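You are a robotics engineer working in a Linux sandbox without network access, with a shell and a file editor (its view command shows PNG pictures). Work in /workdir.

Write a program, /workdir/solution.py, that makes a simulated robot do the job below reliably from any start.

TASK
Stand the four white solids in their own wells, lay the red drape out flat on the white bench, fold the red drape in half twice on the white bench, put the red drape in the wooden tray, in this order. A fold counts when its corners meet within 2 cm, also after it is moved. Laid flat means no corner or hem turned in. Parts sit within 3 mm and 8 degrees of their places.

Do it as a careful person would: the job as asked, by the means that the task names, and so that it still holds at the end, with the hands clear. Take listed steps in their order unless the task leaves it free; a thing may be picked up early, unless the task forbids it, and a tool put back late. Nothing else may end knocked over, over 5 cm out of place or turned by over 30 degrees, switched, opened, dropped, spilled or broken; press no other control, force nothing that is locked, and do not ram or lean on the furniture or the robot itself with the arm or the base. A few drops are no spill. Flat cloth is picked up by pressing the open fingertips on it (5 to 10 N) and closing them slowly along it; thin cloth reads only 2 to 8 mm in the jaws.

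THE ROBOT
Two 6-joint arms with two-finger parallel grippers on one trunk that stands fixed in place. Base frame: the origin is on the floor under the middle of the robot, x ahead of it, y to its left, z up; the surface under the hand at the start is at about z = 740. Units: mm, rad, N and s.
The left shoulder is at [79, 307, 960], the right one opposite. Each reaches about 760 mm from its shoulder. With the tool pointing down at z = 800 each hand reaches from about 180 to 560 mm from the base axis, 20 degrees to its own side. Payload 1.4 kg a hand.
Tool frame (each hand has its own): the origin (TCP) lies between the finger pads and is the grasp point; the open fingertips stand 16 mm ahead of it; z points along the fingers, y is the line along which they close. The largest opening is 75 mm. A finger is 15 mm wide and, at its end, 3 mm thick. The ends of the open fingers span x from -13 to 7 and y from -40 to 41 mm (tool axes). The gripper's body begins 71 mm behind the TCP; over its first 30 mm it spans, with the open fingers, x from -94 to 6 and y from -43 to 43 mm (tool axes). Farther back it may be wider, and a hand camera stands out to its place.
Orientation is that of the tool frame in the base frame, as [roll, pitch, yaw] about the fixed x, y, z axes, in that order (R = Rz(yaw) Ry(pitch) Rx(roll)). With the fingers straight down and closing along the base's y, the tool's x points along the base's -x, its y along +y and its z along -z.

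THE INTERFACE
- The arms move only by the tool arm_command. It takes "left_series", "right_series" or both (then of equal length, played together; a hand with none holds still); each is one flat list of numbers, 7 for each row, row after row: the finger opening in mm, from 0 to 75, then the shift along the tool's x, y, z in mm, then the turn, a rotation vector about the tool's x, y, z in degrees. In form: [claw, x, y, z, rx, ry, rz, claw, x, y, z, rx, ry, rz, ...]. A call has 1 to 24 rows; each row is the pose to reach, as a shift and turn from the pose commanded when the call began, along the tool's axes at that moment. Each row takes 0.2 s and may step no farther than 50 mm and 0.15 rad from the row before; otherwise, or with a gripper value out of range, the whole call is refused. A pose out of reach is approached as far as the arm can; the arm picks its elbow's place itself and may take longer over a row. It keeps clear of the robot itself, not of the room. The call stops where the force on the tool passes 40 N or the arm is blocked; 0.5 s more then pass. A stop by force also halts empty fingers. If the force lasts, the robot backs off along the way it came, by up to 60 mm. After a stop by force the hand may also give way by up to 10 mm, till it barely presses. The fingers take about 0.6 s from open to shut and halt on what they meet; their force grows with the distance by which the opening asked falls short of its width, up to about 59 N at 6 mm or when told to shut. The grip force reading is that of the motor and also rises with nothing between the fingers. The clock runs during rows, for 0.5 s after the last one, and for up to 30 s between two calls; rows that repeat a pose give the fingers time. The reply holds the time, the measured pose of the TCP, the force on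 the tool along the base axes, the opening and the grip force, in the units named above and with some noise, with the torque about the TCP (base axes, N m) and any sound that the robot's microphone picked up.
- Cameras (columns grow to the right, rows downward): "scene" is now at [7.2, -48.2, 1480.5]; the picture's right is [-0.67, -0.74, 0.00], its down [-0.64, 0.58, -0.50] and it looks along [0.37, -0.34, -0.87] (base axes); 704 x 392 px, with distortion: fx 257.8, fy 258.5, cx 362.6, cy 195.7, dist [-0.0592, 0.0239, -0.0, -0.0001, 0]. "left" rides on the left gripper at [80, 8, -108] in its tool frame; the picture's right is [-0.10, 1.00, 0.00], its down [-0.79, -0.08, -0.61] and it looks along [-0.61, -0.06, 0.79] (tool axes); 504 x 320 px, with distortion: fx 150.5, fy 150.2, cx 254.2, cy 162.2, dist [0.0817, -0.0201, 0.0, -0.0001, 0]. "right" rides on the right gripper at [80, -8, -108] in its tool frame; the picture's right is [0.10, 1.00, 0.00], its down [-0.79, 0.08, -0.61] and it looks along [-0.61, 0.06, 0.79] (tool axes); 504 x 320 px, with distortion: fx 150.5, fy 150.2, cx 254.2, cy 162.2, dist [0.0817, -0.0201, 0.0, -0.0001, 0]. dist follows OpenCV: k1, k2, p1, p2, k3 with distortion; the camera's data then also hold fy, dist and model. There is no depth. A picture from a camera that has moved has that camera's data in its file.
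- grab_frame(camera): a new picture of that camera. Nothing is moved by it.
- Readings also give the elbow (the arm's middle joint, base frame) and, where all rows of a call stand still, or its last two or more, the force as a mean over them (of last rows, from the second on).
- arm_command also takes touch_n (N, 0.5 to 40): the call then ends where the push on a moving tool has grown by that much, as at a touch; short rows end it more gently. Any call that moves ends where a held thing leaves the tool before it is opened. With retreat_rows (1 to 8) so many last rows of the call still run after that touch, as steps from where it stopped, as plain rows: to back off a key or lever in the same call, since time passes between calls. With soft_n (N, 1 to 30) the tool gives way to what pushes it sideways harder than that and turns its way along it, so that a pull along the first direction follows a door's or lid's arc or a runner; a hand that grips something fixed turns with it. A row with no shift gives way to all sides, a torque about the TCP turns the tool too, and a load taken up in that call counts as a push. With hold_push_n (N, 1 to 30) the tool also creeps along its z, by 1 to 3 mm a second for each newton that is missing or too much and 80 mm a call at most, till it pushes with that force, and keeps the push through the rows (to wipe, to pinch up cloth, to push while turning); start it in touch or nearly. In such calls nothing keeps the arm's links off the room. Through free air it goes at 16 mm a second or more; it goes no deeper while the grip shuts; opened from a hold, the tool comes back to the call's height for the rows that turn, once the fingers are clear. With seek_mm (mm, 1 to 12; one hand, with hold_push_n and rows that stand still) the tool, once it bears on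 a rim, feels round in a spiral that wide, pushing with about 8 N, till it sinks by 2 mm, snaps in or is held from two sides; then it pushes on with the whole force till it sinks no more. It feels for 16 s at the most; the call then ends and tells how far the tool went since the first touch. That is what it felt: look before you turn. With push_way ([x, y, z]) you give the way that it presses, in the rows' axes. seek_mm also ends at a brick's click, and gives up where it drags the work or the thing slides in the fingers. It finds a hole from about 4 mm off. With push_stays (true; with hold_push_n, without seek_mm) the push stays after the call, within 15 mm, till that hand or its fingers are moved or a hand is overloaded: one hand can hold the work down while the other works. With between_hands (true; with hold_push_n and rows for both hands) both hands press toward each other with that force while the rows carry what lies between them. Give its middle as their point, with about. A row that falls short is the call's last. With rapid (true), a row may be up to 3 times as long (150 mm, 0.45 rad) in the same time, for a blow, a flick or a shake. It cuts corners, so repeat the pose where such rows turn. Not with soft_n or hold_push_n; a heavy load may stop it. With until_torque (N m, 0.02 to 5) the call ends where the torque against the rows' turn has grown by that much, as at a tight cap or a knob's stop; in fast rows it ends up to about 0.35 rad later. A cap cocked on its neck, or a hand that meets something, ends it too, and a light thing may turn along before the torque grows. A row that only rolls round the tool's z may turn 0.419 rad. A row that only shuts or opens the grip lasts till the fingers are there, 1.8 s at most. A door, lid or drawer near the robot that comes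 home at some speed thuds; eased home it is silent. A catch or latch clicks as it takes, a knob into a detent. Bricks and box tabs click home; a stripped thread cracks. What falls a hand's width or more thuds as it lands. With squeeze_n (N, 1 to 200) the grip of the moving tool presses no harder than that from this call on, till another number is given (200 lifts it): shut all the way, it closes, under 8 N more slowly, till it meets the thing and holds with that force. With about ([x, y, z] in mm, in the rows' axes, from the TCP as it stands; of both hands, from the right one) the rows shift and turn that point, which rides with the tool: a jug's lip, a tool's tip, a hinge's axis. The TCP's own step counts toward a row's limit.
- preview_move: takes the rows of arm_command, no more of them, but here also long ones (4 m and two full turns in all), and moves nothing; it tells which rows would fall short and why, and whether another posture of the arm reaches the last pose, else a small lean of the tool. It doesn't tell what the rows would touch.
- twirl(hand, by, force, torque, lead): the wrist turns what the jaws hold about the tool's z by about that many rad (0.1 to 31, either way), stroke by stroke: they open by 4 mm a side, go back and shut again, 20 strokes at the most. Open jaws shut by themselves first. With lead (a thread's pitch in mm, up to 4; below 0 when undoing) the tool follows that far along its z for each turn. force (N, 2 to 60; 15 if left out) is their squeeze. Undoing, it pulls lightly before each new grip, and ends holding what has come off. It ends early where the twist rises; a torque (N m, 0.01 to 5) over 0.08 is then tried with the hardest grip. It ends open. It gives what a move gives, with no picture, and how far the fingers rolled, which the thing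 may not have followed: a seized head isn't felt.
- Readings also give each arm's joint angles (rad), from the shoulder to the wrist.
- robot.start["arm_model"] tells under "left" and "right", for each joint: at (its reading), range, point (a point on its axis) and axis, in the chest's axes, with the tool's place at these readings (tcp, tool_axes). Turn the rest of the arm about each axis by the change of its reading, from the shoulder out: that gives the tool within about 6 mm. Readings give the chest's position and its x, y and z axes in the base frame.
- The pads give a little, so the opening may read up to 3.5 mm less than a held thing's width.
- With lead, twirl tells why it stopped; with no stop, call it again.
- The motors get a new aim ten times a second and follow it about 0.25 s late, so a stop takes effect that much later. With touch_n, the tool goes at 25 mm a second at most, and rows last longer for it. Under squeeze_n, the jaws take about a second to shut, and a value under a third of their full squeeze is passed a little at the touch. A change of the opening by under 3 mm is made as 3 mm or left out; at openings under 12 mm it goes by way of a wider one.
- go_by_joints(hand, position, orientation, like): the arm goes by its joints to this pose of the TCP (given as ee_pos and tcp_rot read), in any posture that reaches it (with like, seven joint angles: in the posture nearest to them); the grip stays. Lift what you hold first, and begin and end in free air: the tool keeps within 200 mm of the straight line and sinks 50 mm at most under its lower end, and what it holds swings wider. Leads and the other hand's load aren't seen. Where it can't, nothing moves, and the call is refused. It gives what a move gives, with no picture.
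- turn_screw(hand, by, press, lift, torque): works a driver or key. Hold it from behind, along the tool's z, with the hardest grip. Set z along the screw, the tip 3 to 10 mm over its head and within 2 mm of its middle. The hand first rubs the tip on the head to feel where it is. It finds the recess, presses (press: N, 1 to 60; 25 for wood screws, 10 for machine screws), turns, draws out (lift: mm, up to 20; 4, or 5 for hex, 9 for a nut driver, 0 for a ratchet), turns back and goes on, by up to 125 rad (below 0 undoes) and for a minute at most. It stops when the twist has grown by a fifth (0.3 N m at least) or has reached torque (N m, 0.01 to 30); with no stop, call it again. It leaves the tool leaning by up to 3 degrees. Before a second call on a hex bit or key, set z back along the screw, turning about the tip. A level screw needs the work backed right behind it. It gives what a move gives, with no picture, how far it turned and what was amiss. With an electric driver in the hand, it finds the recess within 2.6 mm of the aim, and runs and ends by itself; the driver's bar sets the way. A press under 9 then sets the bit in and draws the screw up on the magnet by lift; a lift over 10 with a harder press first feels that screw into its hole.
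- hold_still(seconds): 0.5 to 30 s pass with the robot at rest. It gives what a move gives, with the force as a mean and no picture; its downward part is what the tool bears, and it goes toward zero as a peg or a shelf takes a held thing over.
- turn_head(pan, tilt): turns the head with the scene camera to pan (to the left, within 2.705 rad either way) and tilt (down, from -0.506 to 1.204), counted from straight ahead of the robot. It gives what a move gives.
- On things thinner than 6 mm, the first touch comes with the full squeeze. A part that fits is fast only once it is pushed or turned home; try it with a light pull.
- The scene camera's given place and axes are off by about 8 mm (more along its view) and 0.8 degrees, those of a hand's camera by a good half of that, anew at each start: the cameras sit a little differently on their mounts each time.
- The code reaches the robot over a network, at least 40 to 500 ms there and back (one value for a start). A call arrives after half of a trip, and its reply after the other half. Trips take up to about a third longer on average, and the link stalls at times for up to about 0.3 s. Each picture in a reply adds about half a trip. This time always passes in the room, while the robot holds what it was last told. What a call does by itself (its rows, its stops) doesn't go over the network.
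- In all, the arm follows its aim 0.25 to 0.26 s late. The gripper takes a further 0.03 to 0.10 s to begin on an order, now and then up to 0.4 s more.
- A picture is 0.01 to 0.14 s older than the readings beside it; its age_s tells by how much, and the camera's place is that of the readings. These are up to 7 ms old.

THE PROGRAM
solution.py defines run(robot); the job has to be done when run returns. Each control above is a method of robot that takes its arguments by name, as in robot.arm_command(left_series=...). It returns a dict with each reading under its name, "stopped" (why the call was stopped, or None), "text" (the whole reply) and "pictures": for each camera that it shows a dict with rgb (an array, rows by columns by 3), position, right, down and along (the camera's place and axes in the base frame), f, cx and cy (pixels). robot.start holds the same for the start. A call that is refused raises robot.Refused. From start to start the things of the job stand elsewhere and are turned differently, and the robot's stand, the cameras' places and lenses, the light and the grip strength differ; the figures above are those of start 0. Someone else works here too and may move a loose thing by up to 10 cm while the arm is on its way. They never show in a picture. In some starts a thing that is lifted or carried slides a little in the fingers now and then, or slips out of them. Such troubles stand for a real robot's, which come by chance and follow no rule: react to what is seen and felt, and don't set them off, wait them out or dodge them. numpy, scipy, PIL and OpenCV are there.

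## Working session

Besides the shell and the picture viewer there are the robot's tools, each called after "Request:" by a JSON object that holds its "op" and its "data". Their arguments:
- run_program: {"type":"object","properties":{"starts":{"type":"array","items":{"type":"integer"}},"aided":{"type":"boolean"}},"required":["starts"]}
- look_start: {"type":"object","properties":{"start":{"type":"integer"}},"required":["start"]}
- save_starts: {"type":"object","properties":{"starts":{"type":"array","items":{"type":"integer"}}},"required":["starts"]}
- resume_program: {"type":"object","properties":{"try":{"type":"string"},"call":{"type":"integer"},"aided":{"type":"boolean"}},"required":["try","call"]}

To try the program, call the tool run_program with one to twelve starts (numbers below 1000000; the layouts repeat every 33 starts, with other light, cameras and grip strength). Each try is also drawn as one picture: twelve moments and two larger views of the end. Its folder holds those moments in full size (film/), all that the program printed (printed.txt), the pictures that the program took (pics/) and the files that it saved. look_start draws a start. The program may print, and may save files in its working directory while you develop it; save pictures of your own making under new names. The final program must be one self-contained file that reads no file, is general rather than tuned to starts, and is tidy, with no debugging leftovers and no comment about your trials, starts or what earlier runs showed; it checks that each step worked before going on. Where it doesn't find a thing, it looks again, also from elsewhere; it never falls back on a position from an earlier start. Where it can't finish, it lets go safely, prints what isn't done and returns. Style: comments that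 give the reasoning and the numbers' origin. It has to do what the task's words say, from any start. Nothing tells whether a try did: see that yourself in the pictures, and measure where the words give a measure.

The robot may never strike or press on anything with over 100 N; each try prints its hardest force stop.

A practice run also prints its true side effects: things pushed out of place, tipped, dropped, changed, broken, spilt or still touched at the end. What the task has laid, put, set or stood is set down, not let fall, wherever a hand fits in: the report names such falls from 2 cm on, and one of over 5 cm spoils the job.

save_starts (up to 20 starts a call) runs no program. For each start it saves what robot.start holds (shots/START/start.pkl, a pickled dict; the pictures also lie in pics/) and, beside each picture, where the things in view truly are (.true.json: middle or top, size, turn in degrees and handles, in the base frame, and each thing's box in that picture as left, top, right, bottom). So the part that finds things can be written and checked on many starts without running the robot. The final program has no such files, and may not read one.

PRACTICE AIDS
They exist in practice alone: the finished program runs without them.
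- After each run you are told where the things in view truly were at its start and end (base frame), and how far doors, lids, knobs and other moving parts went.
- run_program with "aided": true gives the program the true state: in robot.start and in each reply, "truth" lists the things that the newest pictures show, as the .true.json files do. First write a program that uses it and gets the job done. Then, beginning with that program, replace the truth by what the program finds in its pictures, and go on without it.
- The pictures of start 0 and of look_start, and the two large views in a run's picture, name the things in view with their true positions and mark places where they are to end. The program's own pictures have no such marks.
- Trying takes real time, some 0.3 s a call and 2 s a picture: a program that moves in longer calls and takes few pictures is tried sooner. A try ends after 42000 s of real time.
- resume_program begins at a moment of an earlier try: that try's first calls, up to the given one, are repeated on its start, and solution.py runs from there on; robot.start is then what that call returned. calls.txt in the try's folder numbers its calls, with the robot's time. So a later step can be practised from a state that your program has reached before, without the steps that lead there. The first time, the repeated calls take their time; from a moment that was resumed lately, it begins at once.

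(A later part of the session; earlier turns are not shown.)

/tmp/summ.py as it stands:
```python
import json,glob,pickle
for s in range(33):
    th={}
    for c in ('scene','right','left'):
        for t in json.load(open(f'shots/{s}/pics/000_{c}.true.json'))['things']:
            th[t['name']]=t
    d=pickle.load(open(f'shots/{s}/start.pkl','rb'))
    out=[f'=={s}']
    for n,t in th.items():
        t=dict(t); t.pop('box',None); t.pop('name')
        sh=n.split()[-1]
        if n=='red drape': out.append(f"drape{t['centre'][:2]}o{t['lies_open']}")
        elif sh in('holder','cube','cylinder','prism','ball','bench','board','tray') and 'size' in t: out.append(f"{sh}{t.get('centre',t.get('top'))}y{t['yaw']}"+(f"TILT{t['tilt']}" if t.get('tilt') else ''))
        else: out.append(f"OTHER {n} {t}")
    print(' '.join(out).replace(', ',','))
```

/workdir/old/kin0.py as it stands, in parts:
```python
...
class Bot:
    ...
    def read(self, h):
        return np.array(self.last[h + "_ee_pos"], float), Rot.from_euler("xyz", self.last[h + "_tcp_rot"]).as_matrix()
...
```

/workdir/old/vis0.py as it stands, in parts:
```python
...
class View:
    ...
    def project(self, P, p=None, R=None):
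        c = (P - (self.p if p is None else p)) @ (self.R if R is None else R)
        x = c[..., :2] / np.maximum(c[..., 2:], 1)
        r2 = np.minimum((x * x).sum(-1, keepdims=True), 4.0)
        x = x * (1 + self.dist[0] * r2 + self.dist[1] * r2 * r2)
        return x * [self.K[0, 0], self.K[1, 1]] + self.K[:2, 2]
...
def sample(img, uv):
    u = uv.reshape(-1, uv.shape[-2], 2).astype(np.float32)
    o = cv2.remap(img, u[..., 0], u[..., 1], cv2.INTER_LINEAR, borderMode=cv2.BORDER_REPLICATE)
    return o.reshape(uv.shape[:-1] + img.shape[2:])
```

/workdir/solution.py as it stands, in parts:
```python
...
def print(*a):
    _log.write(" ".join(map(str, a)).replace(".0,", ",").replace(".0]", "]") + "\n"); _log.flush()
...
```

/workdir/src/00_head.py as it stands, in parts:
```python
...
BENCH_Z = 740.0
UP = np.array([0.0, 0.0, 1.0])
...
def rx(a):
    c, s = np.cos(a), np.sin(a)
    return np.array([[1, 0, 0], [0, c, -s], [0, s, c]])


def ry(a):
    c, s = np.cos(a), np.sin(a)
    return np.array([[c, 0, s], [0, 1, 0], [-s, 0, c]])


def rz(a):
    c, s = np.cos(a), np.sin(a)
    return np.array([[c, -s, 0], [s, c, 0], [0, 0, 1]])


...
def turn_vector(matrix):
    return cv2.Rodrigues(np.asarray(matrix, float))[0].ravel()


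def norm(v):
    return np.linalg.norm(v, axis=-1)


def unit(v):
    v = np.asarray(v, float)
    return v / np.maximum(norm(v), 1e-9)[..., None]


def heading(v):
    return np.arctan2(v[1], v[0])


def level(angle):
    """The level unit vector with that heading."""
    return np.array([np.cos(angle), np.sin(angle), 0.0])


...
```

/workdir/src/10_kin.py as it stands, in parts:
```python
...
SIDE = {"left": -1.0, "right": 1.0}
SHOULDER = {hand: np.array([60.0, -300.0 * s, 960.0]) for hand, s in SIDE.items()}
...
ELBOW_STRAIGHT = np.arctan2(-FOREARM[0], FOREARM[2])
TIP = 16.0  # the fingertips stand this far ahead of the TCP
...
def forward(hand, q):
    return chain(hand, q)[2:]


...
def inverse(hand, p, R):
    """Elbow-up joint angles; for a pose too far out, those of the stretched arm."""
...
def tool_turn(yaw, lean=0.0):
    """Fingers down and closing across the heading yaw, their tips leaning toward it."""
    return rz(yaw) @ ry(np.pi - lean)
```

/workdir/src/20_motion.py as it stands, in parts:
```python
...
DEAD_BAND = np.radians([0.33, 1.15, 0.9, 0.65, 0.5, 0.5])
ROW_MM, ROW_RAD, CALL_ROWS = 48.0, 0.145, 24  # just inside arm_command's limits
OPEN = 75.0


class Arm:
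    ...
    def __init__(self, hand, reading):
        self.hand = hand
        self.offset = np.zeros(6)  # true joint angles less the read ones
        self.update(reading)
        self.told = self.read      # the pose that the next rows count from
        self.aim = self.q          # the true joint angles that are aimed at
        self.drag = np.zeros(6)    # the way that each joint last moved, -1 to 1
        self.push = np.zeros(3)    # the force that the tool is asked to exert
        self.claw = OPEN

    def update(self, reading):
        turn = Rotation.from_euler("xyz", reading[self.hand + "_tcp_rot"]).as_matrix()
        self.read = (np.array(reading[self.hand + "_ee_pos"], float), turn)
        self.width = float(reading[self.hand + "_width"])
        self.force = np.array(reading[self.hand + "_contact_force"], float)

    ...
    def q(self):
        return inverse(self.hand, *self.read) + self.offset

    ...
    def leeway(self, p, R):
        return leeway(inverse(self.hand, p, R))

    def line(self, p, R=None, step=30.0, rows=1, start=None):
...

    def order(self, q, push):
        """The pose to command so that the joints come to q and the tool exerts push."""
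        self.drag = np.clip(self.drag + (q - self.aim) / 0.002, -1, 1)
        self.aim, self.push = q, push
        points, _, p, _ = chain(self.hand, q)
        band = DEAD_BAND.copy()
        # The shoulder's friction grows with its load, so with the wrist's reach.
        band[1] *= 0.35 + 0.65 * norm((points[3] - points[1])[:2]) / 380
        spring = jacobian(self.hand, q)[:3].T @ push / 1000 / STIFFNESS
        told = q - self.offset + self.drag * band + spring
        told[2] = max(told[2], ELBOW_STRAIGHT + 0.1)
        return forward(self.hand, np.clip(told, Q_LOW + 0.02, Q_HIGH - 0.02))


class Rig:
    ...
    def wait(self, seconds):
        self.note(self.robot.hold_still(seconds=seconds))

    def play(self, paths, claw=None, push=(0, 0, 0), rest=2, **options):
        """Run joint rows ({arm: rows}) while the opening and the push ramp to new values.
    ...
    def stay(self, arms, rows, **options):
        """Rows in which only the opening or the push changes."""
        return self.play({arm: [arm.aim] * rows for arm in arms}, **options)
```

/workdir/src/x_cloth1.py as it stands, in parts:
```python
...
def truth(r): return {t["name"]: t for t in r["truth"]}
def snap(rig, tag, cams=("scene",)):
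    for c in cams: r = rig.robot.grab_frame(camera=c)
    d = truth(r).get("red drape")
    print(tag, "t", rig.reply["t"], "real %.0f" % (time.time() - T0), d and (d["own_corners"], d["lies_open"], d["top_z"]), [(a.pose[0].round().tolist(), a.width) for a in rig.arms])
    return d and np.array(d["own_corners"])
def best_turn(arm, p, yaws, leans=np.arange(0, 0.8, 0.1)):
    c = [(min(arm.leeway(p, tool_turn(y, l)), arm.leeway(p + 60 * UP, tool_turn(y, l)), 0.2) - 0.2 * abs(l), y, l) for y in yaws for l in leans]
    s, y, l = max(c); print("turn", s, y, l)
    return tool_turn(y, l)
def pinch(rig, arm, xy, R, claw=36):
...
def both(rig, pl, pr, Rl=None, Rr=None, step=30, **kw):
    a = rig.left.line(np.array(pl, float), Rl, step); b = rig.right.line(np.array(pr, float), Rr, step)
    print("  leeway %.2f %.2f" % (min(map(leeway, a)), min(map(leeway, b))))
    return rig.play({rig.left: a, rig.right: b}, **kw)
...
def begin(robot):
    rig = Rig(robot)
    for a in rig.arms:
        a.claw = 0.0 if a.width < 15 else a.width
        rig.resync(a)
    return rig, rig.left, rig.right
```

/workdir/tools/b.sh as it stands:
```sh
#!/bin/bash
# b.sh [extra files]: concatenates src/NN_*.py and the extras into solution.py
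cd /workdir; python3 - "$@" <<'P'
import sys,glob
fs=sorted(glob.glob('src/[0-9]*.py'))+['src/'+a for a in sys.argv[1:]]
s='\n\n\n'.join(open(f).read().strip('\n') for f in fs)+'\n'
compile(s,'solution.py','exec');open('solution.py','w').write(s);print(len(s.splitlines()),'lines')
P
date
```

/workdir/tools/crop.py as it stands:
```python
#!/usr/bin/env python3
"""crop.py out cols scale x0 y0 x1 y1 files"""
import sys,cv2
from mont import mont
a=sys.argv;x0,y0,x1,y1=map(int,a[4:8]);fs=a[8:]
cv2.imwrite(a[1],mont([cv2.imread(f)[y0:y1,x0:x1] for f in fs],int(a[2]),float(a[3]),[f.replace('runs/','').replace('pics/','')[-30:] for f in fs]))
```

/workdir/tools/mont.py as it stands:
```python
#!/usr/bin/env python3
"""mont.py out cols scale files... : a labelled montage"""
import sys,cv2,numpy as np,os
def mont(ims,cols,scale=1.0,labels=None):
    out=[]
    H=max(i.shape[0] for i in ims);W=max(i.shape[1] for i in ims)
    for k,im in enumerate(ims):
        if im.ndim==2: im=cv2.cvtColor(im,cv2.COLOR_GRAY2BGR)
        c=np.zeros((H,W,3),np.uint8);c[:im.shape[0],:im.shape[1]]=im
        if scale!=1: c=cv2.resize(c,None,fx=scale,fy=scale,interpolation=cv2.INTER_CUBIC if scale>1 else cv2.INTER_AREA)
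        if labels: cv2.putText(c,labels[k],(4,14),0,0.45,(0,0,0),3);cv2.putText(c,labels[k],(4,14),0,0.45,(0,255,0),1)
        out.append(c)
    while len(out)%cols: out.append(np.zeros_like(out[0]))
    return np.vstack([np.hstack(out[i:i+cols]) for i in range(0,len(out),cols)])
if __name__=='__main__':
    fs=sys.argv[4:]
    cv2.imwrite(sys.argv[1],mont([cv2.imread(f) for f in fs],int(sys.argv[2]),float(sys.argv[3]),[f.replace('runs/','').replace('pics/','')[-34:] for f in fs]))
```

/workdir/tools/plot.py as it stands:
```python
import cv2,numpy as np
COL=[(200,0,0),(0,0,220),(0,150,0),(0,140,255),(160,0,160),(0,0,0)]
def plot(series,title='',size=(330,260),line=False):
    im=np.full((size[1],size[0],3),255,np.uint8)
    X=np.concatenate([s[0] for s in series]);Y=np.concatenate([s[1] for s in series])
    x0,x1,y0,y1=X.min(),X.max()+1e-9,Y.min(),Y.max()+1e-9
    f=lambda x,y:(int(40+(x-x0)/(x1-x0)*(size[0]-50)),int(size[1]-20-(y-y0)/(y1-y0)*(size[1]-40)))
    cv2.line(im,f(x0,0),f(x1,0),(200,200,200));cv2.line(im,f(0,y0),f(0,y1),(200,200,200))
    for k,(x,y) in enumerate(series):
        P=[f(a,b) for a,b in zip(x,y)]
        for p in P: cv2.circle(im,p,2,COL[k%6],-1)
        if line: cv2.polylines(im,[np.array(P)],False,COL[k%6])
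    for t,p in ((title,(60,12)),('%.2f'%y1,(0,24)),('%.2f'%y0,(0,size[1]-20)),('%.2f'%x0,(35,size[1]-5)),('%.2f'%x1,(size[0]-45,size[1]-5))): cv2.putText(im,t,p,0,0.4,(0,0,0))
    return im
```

View /workdir/v/a.jpg

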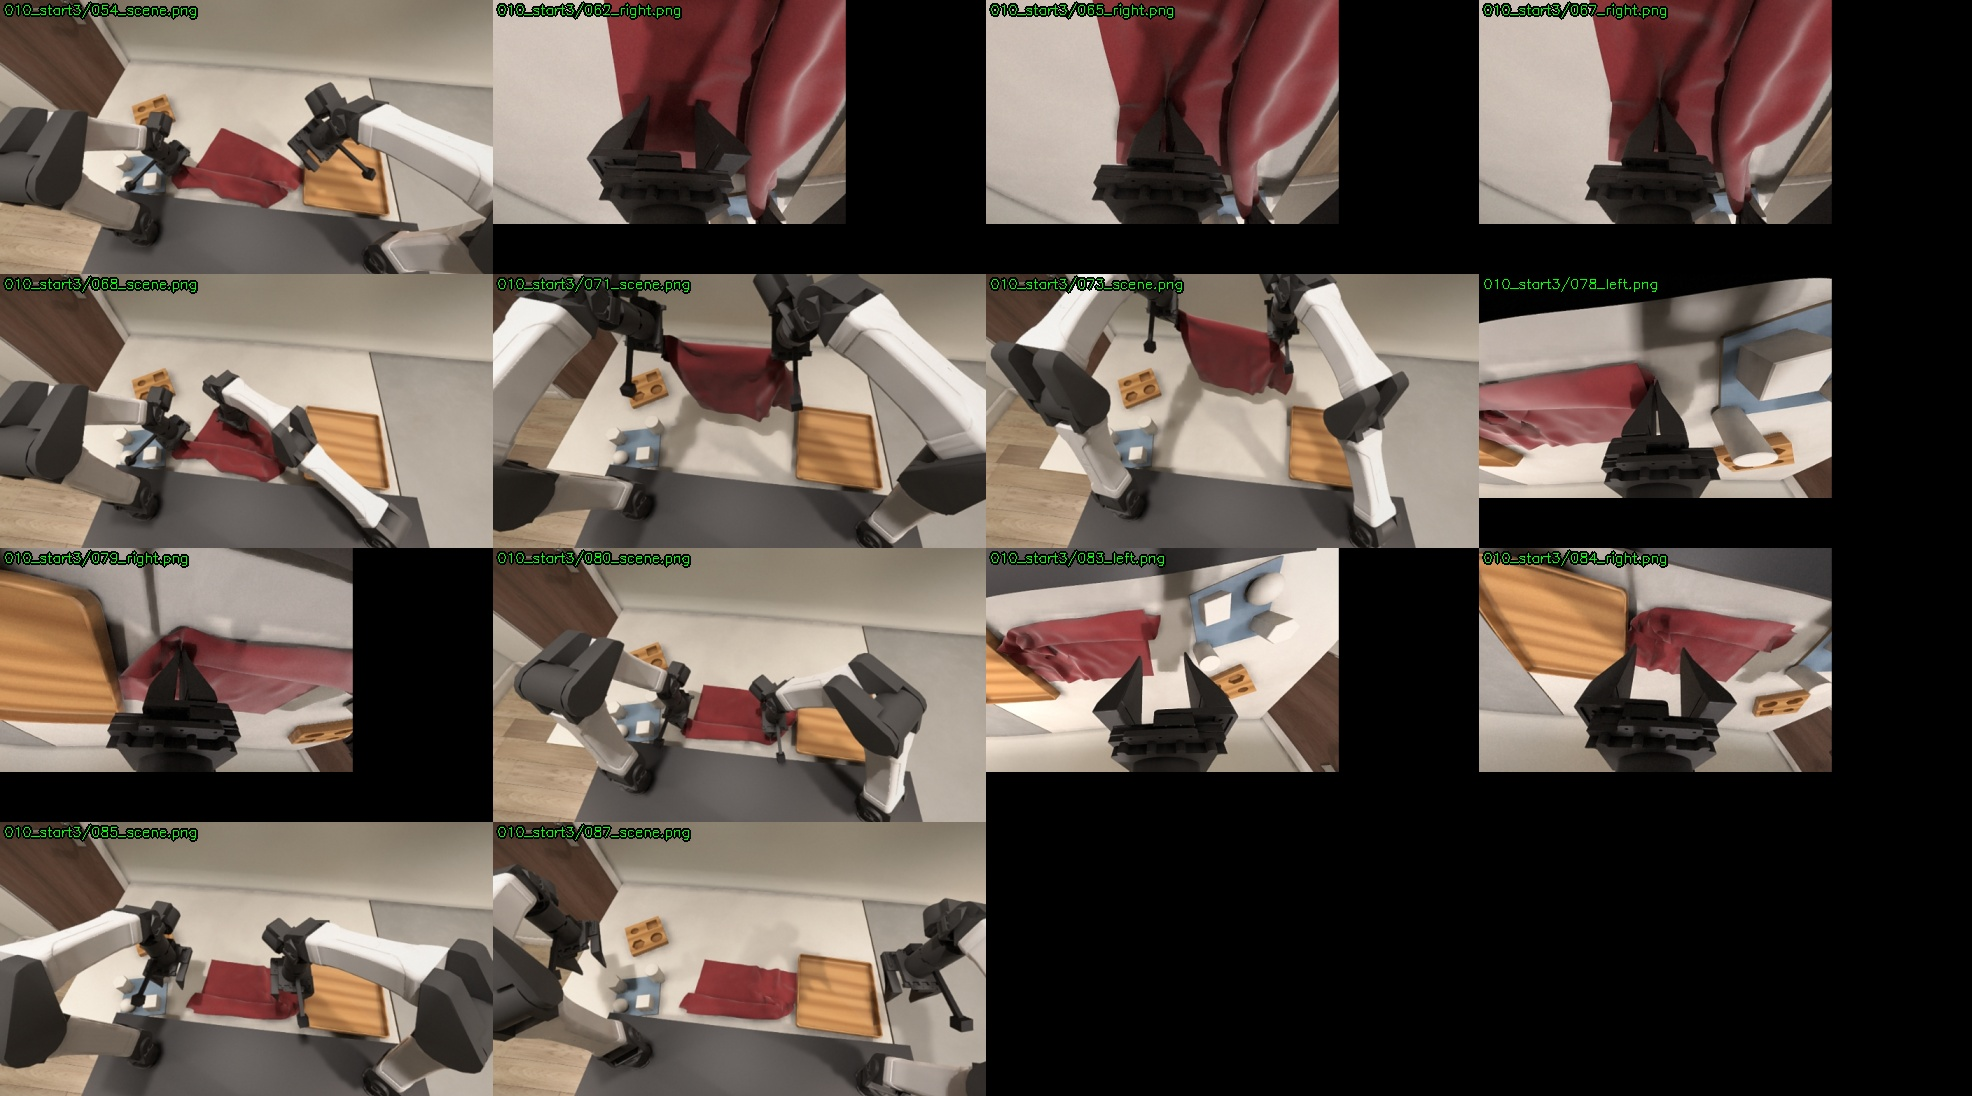

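```bash
cd /workdir && python3 - <<'E'
s=open('src/20_motion.py').read()
s=s.replace("""        return leeway(inverse(self.hand, p, R))
""","""        q = inverse(self.hand, p, R)
        short = norm(forward(self.hand, q)[0] - p) if q[2] <= ELBOW_STRAIGHT else 0.0
        return leeway(q) - short / 100
""")
open('src/20_motion.py','w').write(s)
E
cat > src/x_run.py <<'E'
def run(robot):
    rig, L, R = begin(robot)
    c = snap(rig, "begin")
    pinch(rig, R, c[3] + [-20, 25, 0], best_turn(R, c[3], [1.57]), 60)
    pinch(rig, L, c[2] + [-20, -20, 0], best_turn(L, c[2], [0]), 60)
    snap(rig, "got")
    both(rig, [400, 260, 1090], [400, -80, 1090], tool_turn(0, 0.7), tool_turn(0.8, 0.7))
    snap(rig, "up")
    both(rig, [540, 275, 1050], [540, -85, 1050])
    snap(rig, "out")
    both(rig, [500, 275, 950], [500, -85, 950])
    both(rig, [330, 275, 810], [330, -85, 810], tool_turn(0, 0.2), tool_turn(1.4, 0.2), step=20)
    both(rig, [250, 275, 765], [250, -85, 765], tool_turn(0, 0), tool_turn(1.57, 0), step=20)
    snap(rig, "laid", ("left", "right", "scene"))
    rig.stay([L, R], 4, claw=60)
    both(rig, [250, 285, 900], [250, -95, 900])
    snap(rig, "open", ("left", "right", "scene"))
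    both(rig, [250, 450, 980], [250, -350, 980], tool_turn(0.5), tool_turn(0))
    snap(rig, "away")
E
tools/b.sh x_cloth1.py x_run.py; tail -2 runs/010_start3/calls.txt
```

```text
355 lines
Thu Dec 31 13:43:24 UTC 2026
71 140.2 s arm_command
72 140.4 s grab_frame
```

Request:
{"op": "resume_program", "data": {"try": "010_start3", "call": 71, "aided": true}}

```text
start 3: the program ran to its end; ended at 206 s after 39 calls; force stops 0; side effects: none; picture: runs/011_start3/film.png
truly, at the start (base frame, mm): wooden holder middle [518.0, 488.0, 752.0], turned 123.0 degrees; white cube middle [228.0, 381.0, 770.0], turned -77.0 degrees; white cylinder middle [336.0, 376.0, 783.0], turned 109.0 degrees; white six-sided prism middle [278.0, 503.0, 779.0], turned -68.0 degrees; white ball middle [209.0, 463.0, 774.0], turned -77.0 degrees; red drape middle [380.0, 122.0, 759.0], its own corners [[412.0, 154.0, 741.0], [303.0, 226.0, 741.0], [370.0, 54.0, 741.0], [491.0, 42.0, 741.0]], 25% lying open; white bench top [496.0, 140.0, 740.0], turned 90.0 degrees; drape tray top [343.0, -281.0, 745.0], turned -92.0 degrees; parts board middle [257.0, 431.0, 747.0], turned -77.0 degrees; wooden tray middle [343.0, -281.0, 754.0], turned -92.0 degrees
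truly, at the end (base frame, mm): wooden holder middle [518.0, 488.0, 752.0], turned 123.0 degrees; white cube middle [228.0, 381.0, 770.0], turned -77.0 degrees; white cylinder middle [336.0, 376.0, 783.0], turned 109.0 degrees; white six-sided prism middle [278.0, 503.0, 779.0], turned -68.0 degrees; white ball middle [209.0, 463.0, 774.0], turned -77.0 degrees; red drape middle [402.0, -51.0, 753.0], its own corners [[416.0, -115.0, 740.0], [341.0, 72.0, 741.0], [557.0, -84.0, 741.0], [298.0, -92.0, 751.0]], 30% lying open; white bench top [496.0, 140.0, 740.0], turned 90.0 degrees; drape tray top [343.0, -281.0, 745.0], turned -92.0 degrees; parts board middle [257.0, 431.0, 747.0], turned -77.0 degrees; wooden tray middle [343.0, -281.0, 754.0], turned -92.0 degrees
```

```bash
cd /workdir; cat runs/011*/log.txt | grep -v -E 'before|pressed' | cut -c1-185;  tools/mont.py v/a.jpg 4 0.7 $(ls runs/011*/pics/*.png | tail -16)
```

```text
begin t 142.1 real 221 ([[349, -44, 745], [234, 272, 741], [438, 221, 741], [416, -143, 742]], 0.5, 771.0) [([251, 451, 979], 60.1), ([248, -352, 978], 59.5)]
turn 0.2 1.57 0.0
 shut [-9.   0.3 -2. ] 3.0 [1.1 1.1 9.4]
turn 0.2 0 0.0
 shut [-2.  -6.4 -0.2] 0.0 [ 0.8 -0.7  8.9]
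got t 179.6 real 394 ([[375, -36, 756], [222, 267, 741], [433, 246, 741], [408, -128, 789]], 0.46, 800.0) [([416, 199, 795], 0.0), ([394, -114, 798], 2.9)]
  leeway 0.57 0.49
up t 183.6 real 409 ([[430, -109, 748], [353, 69, 742], [397, -73, 779], [400, -90, 1073]], 0.14, 1105.0) [([402, 261, 1091], 0.0), ([398, -81, 1090], 2.9)]
  leeway 0.42 0.19
out t 186.1 real 418 ([[505, -113, 741], [364, 56, 741], [565, -74, 741], [544, -97, 1031]], 0.21, 1063.0) [([536, 276, 1044], 0.0), ([542, -87, 1048], 2.9)]
  leeway 0.51 0.33
  leeway 0.74 0.60
  leeway 0.55 0.81
laid t 194.2 real 448 ([[416, -115, 741], [341, 72, 741], [558, -83, 741], [265, -100, 756]], 0.3, 794.0) [([246, 276, 764], 0.0), ([250, -86, 765], 2.9)]
  leeway 0.54 0.52
open t 199.8 real 461 ([[416, -115, 740], [341, 72, 741], [557, -84, 741], [298, -92, 751]], 0.3, 792.0) [([252, 285, 900], 60.1), ([250, -95, 900], 59.9)]
  leeway 0.22 0.21
away t 205.3 real 464 ([[416, -115, 740], [341, 72, 741], [557, -84, 741], [298, -92, 751]], 0.3, 792.0) [([249, 449, 980], 60.1), ([247, -353, 979], 59.9)]
```

View /workdir/v/a.jpg

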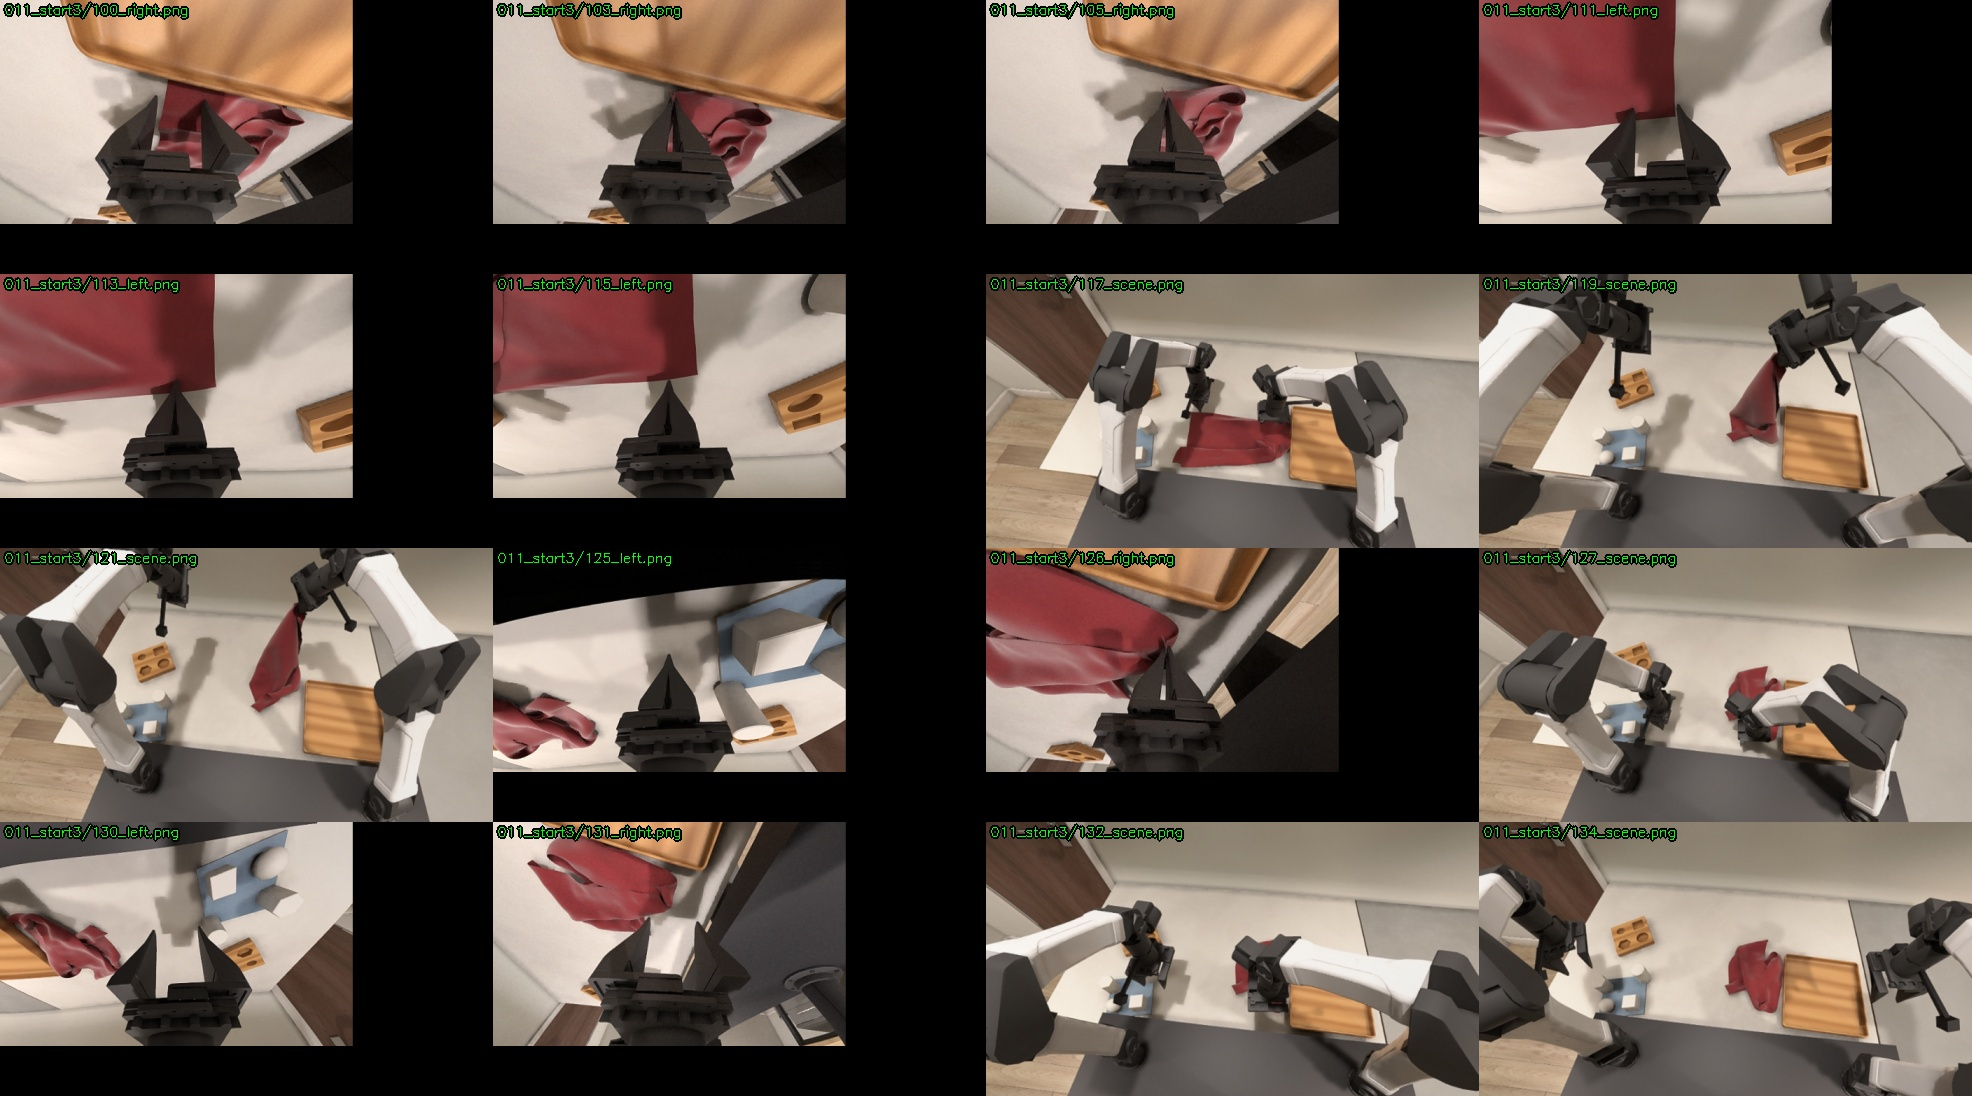

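```bash
cd /workdir
cat > /tmp/a6.py <<'E'
exec(open('/workdir/old/kin0.py').read());exec(open('/workdir/old/vis0.py').read())
import json,sys
sys.path.insert(0,'tools');from mont import mont
def load(f):
    d=json.load(open(f[:-4]+'.json'));d['rgb']=cv2.imread(f)[...,::-1];return View(d)
def top(v,z,mm=2):
    g=np.stack(np.meshgrid(np.arange(900,-200,-mm),np.arange(750,-750,-mm),[z],indexing='ij'),-1)[:,:,0].astype(float)
    im=sample(np.ascontiguousarray(v.rgb),v.project(g))[...,::-1].copy()
    for x in range(-200,900,100):
        for y in range(-700,750,100): cv2.circle(im,((750-y)//mm,(900-x)//mm),2 if x and y else 3,(0,255,0),-1)
    return im
for f,o in (('runs/010_start3/pics/087_scene.png',.5),('runs/011_start3/pics/134_scene.png',.3)):
    v=load(f);im=top(v,746).astype(int);m=(im[...,2]>1.5*im[...,1]);print(m.sum()*4,np.sqrt(m.sum()*4/o))
a=load('shots/0/pics/000_scene.png');b=load('runs/004_start3/pics/004_scene.png')
cv2.imwrite('v/a.jpg',mont([top(load('runs/010_start3/pics/087_scene.png'),742),top(b,893),top(a,742)],3,0.85))
E
python3 /tmp/a6.py
```

```text
84324 410.66774891632286
56052 432.24992770386905
```

View /workdir/v/a.jpg

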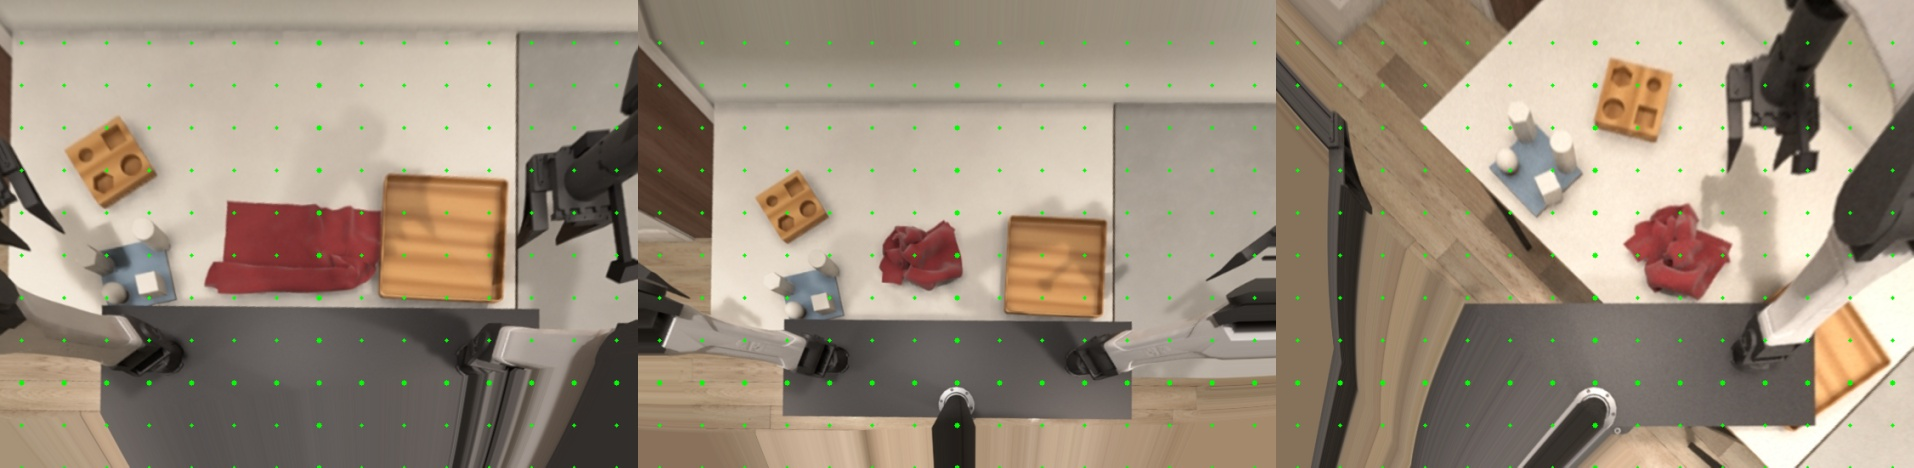

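```bash
cd /workdir
cat > /tmp/a7.py <<'E'
exec(open('/workdir/old/kin0.py').read());exec(open('/workdir/old/vis0.py').read())
import json,sys,pickle
sys.path.insert(0,'tools');from mont import mont
ims=[]
for s,h in ((3,'right'),(8,'right'),(6,'left')):
    d=pickle.load(open(f'shots/{s}/start.pkl','rb'));v=View(d['pictures'][h]);p=np.array(d[h+'_ee_pos']);R=Rot.from_euler('xyz',d[h+'_tcp_rot']).as_matrix()
    im=cv2.resize((255*(v.rgb[135:265,125:385,::-1]/255)**0.6).astype(np.uint8),None,fx=4,fy=4,interpolation=cv2.INTER_CUBIC)
    for P in ([0,0,0],[0,0,16],[0,37.5,16],[0,-37.5,16],[7,37.5,16],[7,-37.5,16],[6,43,-71],[6,-43,-71]):
        u=(v.project(p+R@P)-[125,135]+.5)*4;cv2.circle(im,tuple(u.astype(int).tolist()),3,(0,255,0),-1)
    ims.append(im)
im=cv2.imread('shots/7/pics/000_scene.png')[0:130,250:510];ims.append(cv2.resize((255*(im/255)**.6).astype(np.uint8),None,fx=4,fy=4,interpolation=cv2.INTER_CUBIC))
cv2.imwrite('v/a.jpg',mont(ims,2,0.9))
E
python3 /tmp/a7.py
```

```text
(no output)
```

View /workdir/v/a.jpg

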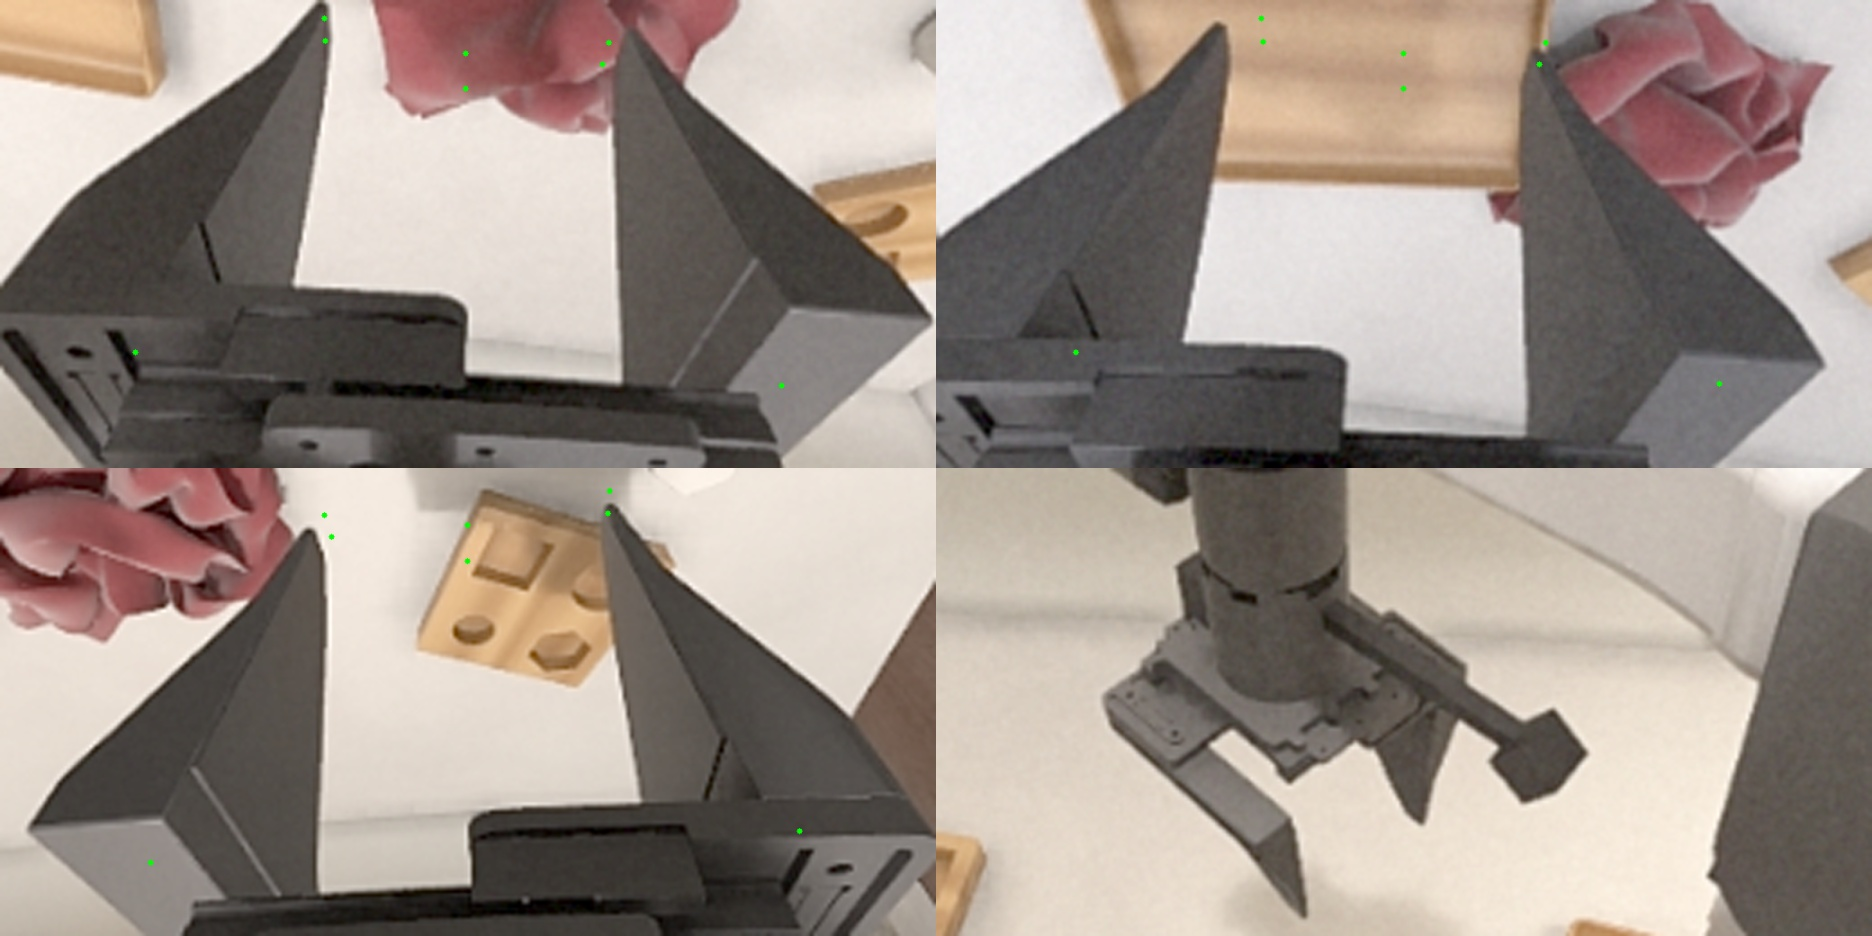

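```bash
cd /workdir && cat >> src/10_kin.py <<'E'


def hand_balls(claw):
    """Balls (x, y, z, radius in the tool frame) that cover fingers, body and camera."""
    finger = [(2, 1, 11, 4), (-1, 2, 2, 6), (-5, 3, -10, 10), (-12, 6, -25, 16),
              (-20, 9, -45, 24), (-25, 12, -70, 26)]
    balls = [(x, s * (claw / 2 + y), z, r) for x, y, z, r in finger for s in (-1, 1)]
    balls += [(x, y, -94, 27) for x in (-70, -20) for y in (-20, 20)]
    return np.array(balls + [(40, 0, -128, 14), (88, 0, -118, 26), (-44, 0, -150, 40)], float)


def plate_gap(centres, radii):
    """Clearance of balls from the plate that carries the arms, as the scene camera shows it."""
    outside = np.maximum(abs(centres - PLATE_CENTRE) - PLATE_HALF, 0)
    return (norm(outside) - radii).min()
E
sed -i 's/^TIP = 16.0 .*/&\nPLATE_CENTRE, PLATE_HALF = np.array([35.0, 0.0, 883.0]), np.array([115.0, 410.0, 12.0])/' src/10_kin.py
python3 - <<'E'
s=open('src/20_motion.py').read()
s=s.replace("ROW_MM, ROW_RAD,","# Behind the motor, each link trails by the play of its gear.\nGEAR_PLAY = np.radians([0.16, 0.05, 0.03, 0.07, 0.08, 0.1])\nROW_MM, ROW_RAD,")
s=s.replace("OPEN = 75.0\n","OPEN = 75.0\nCLEAR_Z = BENCH_Z + 115  # a hand above this passes over everything on the bench\n")
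s=s.replace("""        self.update(reading)
        self.told""","""        self.drag = np.zeros(6)    # the way that each joint last moved, -1 to 1
        self.update(reading)
        self.told""").replace("""        self.drag = np.zeros(6)    # the way that each joint last moved, -1 to 1
        self.push""","        self.push")
s=s.replace("return inverse(self.hand, *self.read) + self.offset","return inverse(self.hand, *self.read) + self.offset - GEAR_PLAY * self.drag")
s=s.replace("self.drag * band + spring","self.drag * (band + GEAR_PLAY) + spring")
s=s.replace("""        q = inverse(self.hand, p, R)
        short =""","""        \"\"\"Like leeway(q), less for a pose out of reach or near the robot's plate.\"\"\"
        q = inverse(self.hand, p, R)
        short =""").replace("        return leeway(q) - short / 100\n","""        gap = plate_gap(p + OPEN_HAND[:, :3] @ R.T, OPEN_HAND[:, 3])
        return min(leeway(q) - short / 100, (gap - 5) / 100)
""")
s=s.replace("CLEAR_Z =","OPEN_HAND = hand_balls(OPEN)\nCLEAR_Z =")
s=s.replace("""    def order(self""","""    def swing(self, p, R, floor=CLEAR_Z, step=40.0):
        \"\"\"Joint rows to a pose: by the joints, lifted wherever the hand would dip under floor.\"\"\"
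        def lifted(q):
            place, turn = forward(self.hand, q)
            centres = place + OPEN_HAND[:, :3] @ turn.T
            rise = max(0.0, floor - (centres[:, 2] - OPEN_HAND[:, 3]).min())
            while plate_gap(centres + rise * UP, OPEN_HAND[:, 3]) < 10:
                rise += 10
            return inverse(self.hand, place + rise * UP, turn)

        end = inverse(self.hand, p, R)
        knots = np.array([self.aim, *map(lifted, np.linspace(self.aim, end, 25)), end])
        poses = [forward(self.hand, q) for q in knots]
        way = np.cumsum([0] + [max(norm(b[0] - a[0]), 300 * norm(turn_vector(a[1].T @ b[1])), 1e-3)
                               for a, b in zip(poses, poses[1:])])
        stops = np.linspace(0, way[-1], int(np.ceil(way[-1] / step)) + 1)[1:]
        return list(np.array([np.interp(stops, way, k) for k in knots.T]).T)

    def order(self""")
s+='''
    def travel(self, arm, p, R, floor=CLEAR_Z, **options):
        return self.play({arm: arm.swing(p, R, floor)}, **options)

    def park(self, arms, azimuth=100.0):
        """Swing arms, folded short, to their own sides, out of the scene camera's way."""
        paths = {}
        for arm in arms:
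            yaw = -SIDE[arm.hand] * np.radians(azimuth)
            paths[arm] = arm.swing(SHOULDER[arm.hand] + 210 * level(yaw) + 20 * UP, tool_turn(yaw))
        return self.play(paths)
'''
open('src/20_motion.py','w').write(s)
E
cat > src/x_run.py <<'E'
import pickle
def viewpoint(arm, target, distance, turn, slant=0.0, lean0=-0.15):
    best = None
    for k in (1, 0.7, 0.4, 0):
        yaw = heading(target - SHOULDER[arm.hand]) + k * turn
        az = heading(target - SHOULDER[arm.hand])
        for lean in np.arange(lean0, 1.0, 0.08):
            R = rz(az) @ ry(-lean) @ rx(k * slant) @ rz(-az) @ tool_turn(yaw)
            p = target - R @ (distance * unit([-0.2, 0, 1]) + [80, 0, -108])
            if arm.leeway(p, R) > 0.08 and p[2] > CLEAR_Z + TIP:
                return p, R
def run(robot):
    rig, L, R = begin(robot)
    out = []
    def shot(cam):
        r = robot.grab_frame(camera=cam); pic = r["pictures"][cam]
        arm = {"left": L, "right": R}.get(cam)
        if arm: rig.wait(0.5)
        out.append(dict(cam=cam, pic=pic, drag=arm and arm.drag.copy(), read=arm and arm.read, truth=truth(r)))
        return truth(r)
    rig.play({L: L.swing(SHOULDER["left"] + 210 * level(1.9) + 20 * UP, tool_turn(1.9)), R: R.swing(SHOULDER["right"] + 210 * level(-2.3) + 20 * UP, tool_turn(-2.3))})
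    th = shot("scene")
    hc = np.array(th["wooden holder"]["centre"]); tc = np.array(th["wooden tray"]["centre"])
    bc = np.array(th["parts board"]["centre"]) if "parts board" in th else np.mean([th[n]["centre"] for n in ("white cube", "white six-sided prism")], 0)
    bc[2] = 770
    tc[0] = max(tc[0], 260)
    for arm, plan in ((R, [(tc, 330, -0.9, 0), (tc, 330, 0.9, 0), (tc, 300, 0, 0.4), ((tc + hc) / 2, 350, -1.0, 0), (hc, 480 if hc[1] > 100 else 280, 0, 0)]),
                      (L, [(bc, 330, 0, 0), (bc, 270, 0.9, 0.4), (bc, 270, -0.9, -0.4), (hc, 280 if hc[1] > 100 else 350, -1.0, 0), (hc, 260 if hc[1] > 100 else 350, 1.0, 0)])):
        for v in plan:
            pose = viewpoint(arm, *v)
            if pose is None: print("no viewpoint", arm.hand, v); continue
            rig.travel(arm, *pose, rest=3)
            print(arm.hand, pose[0].round(), (arm.pose[0] - pose[0]).round(1))
            shot(arm.hand)
        rig.park([arm])
    pickle.dump((robot.start, out), open("survey.pkl", "wb"))
E
tools/b.sh x_cloth1.py x_run.py
```

```text
423 lines
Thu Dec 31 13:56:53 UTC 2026
```

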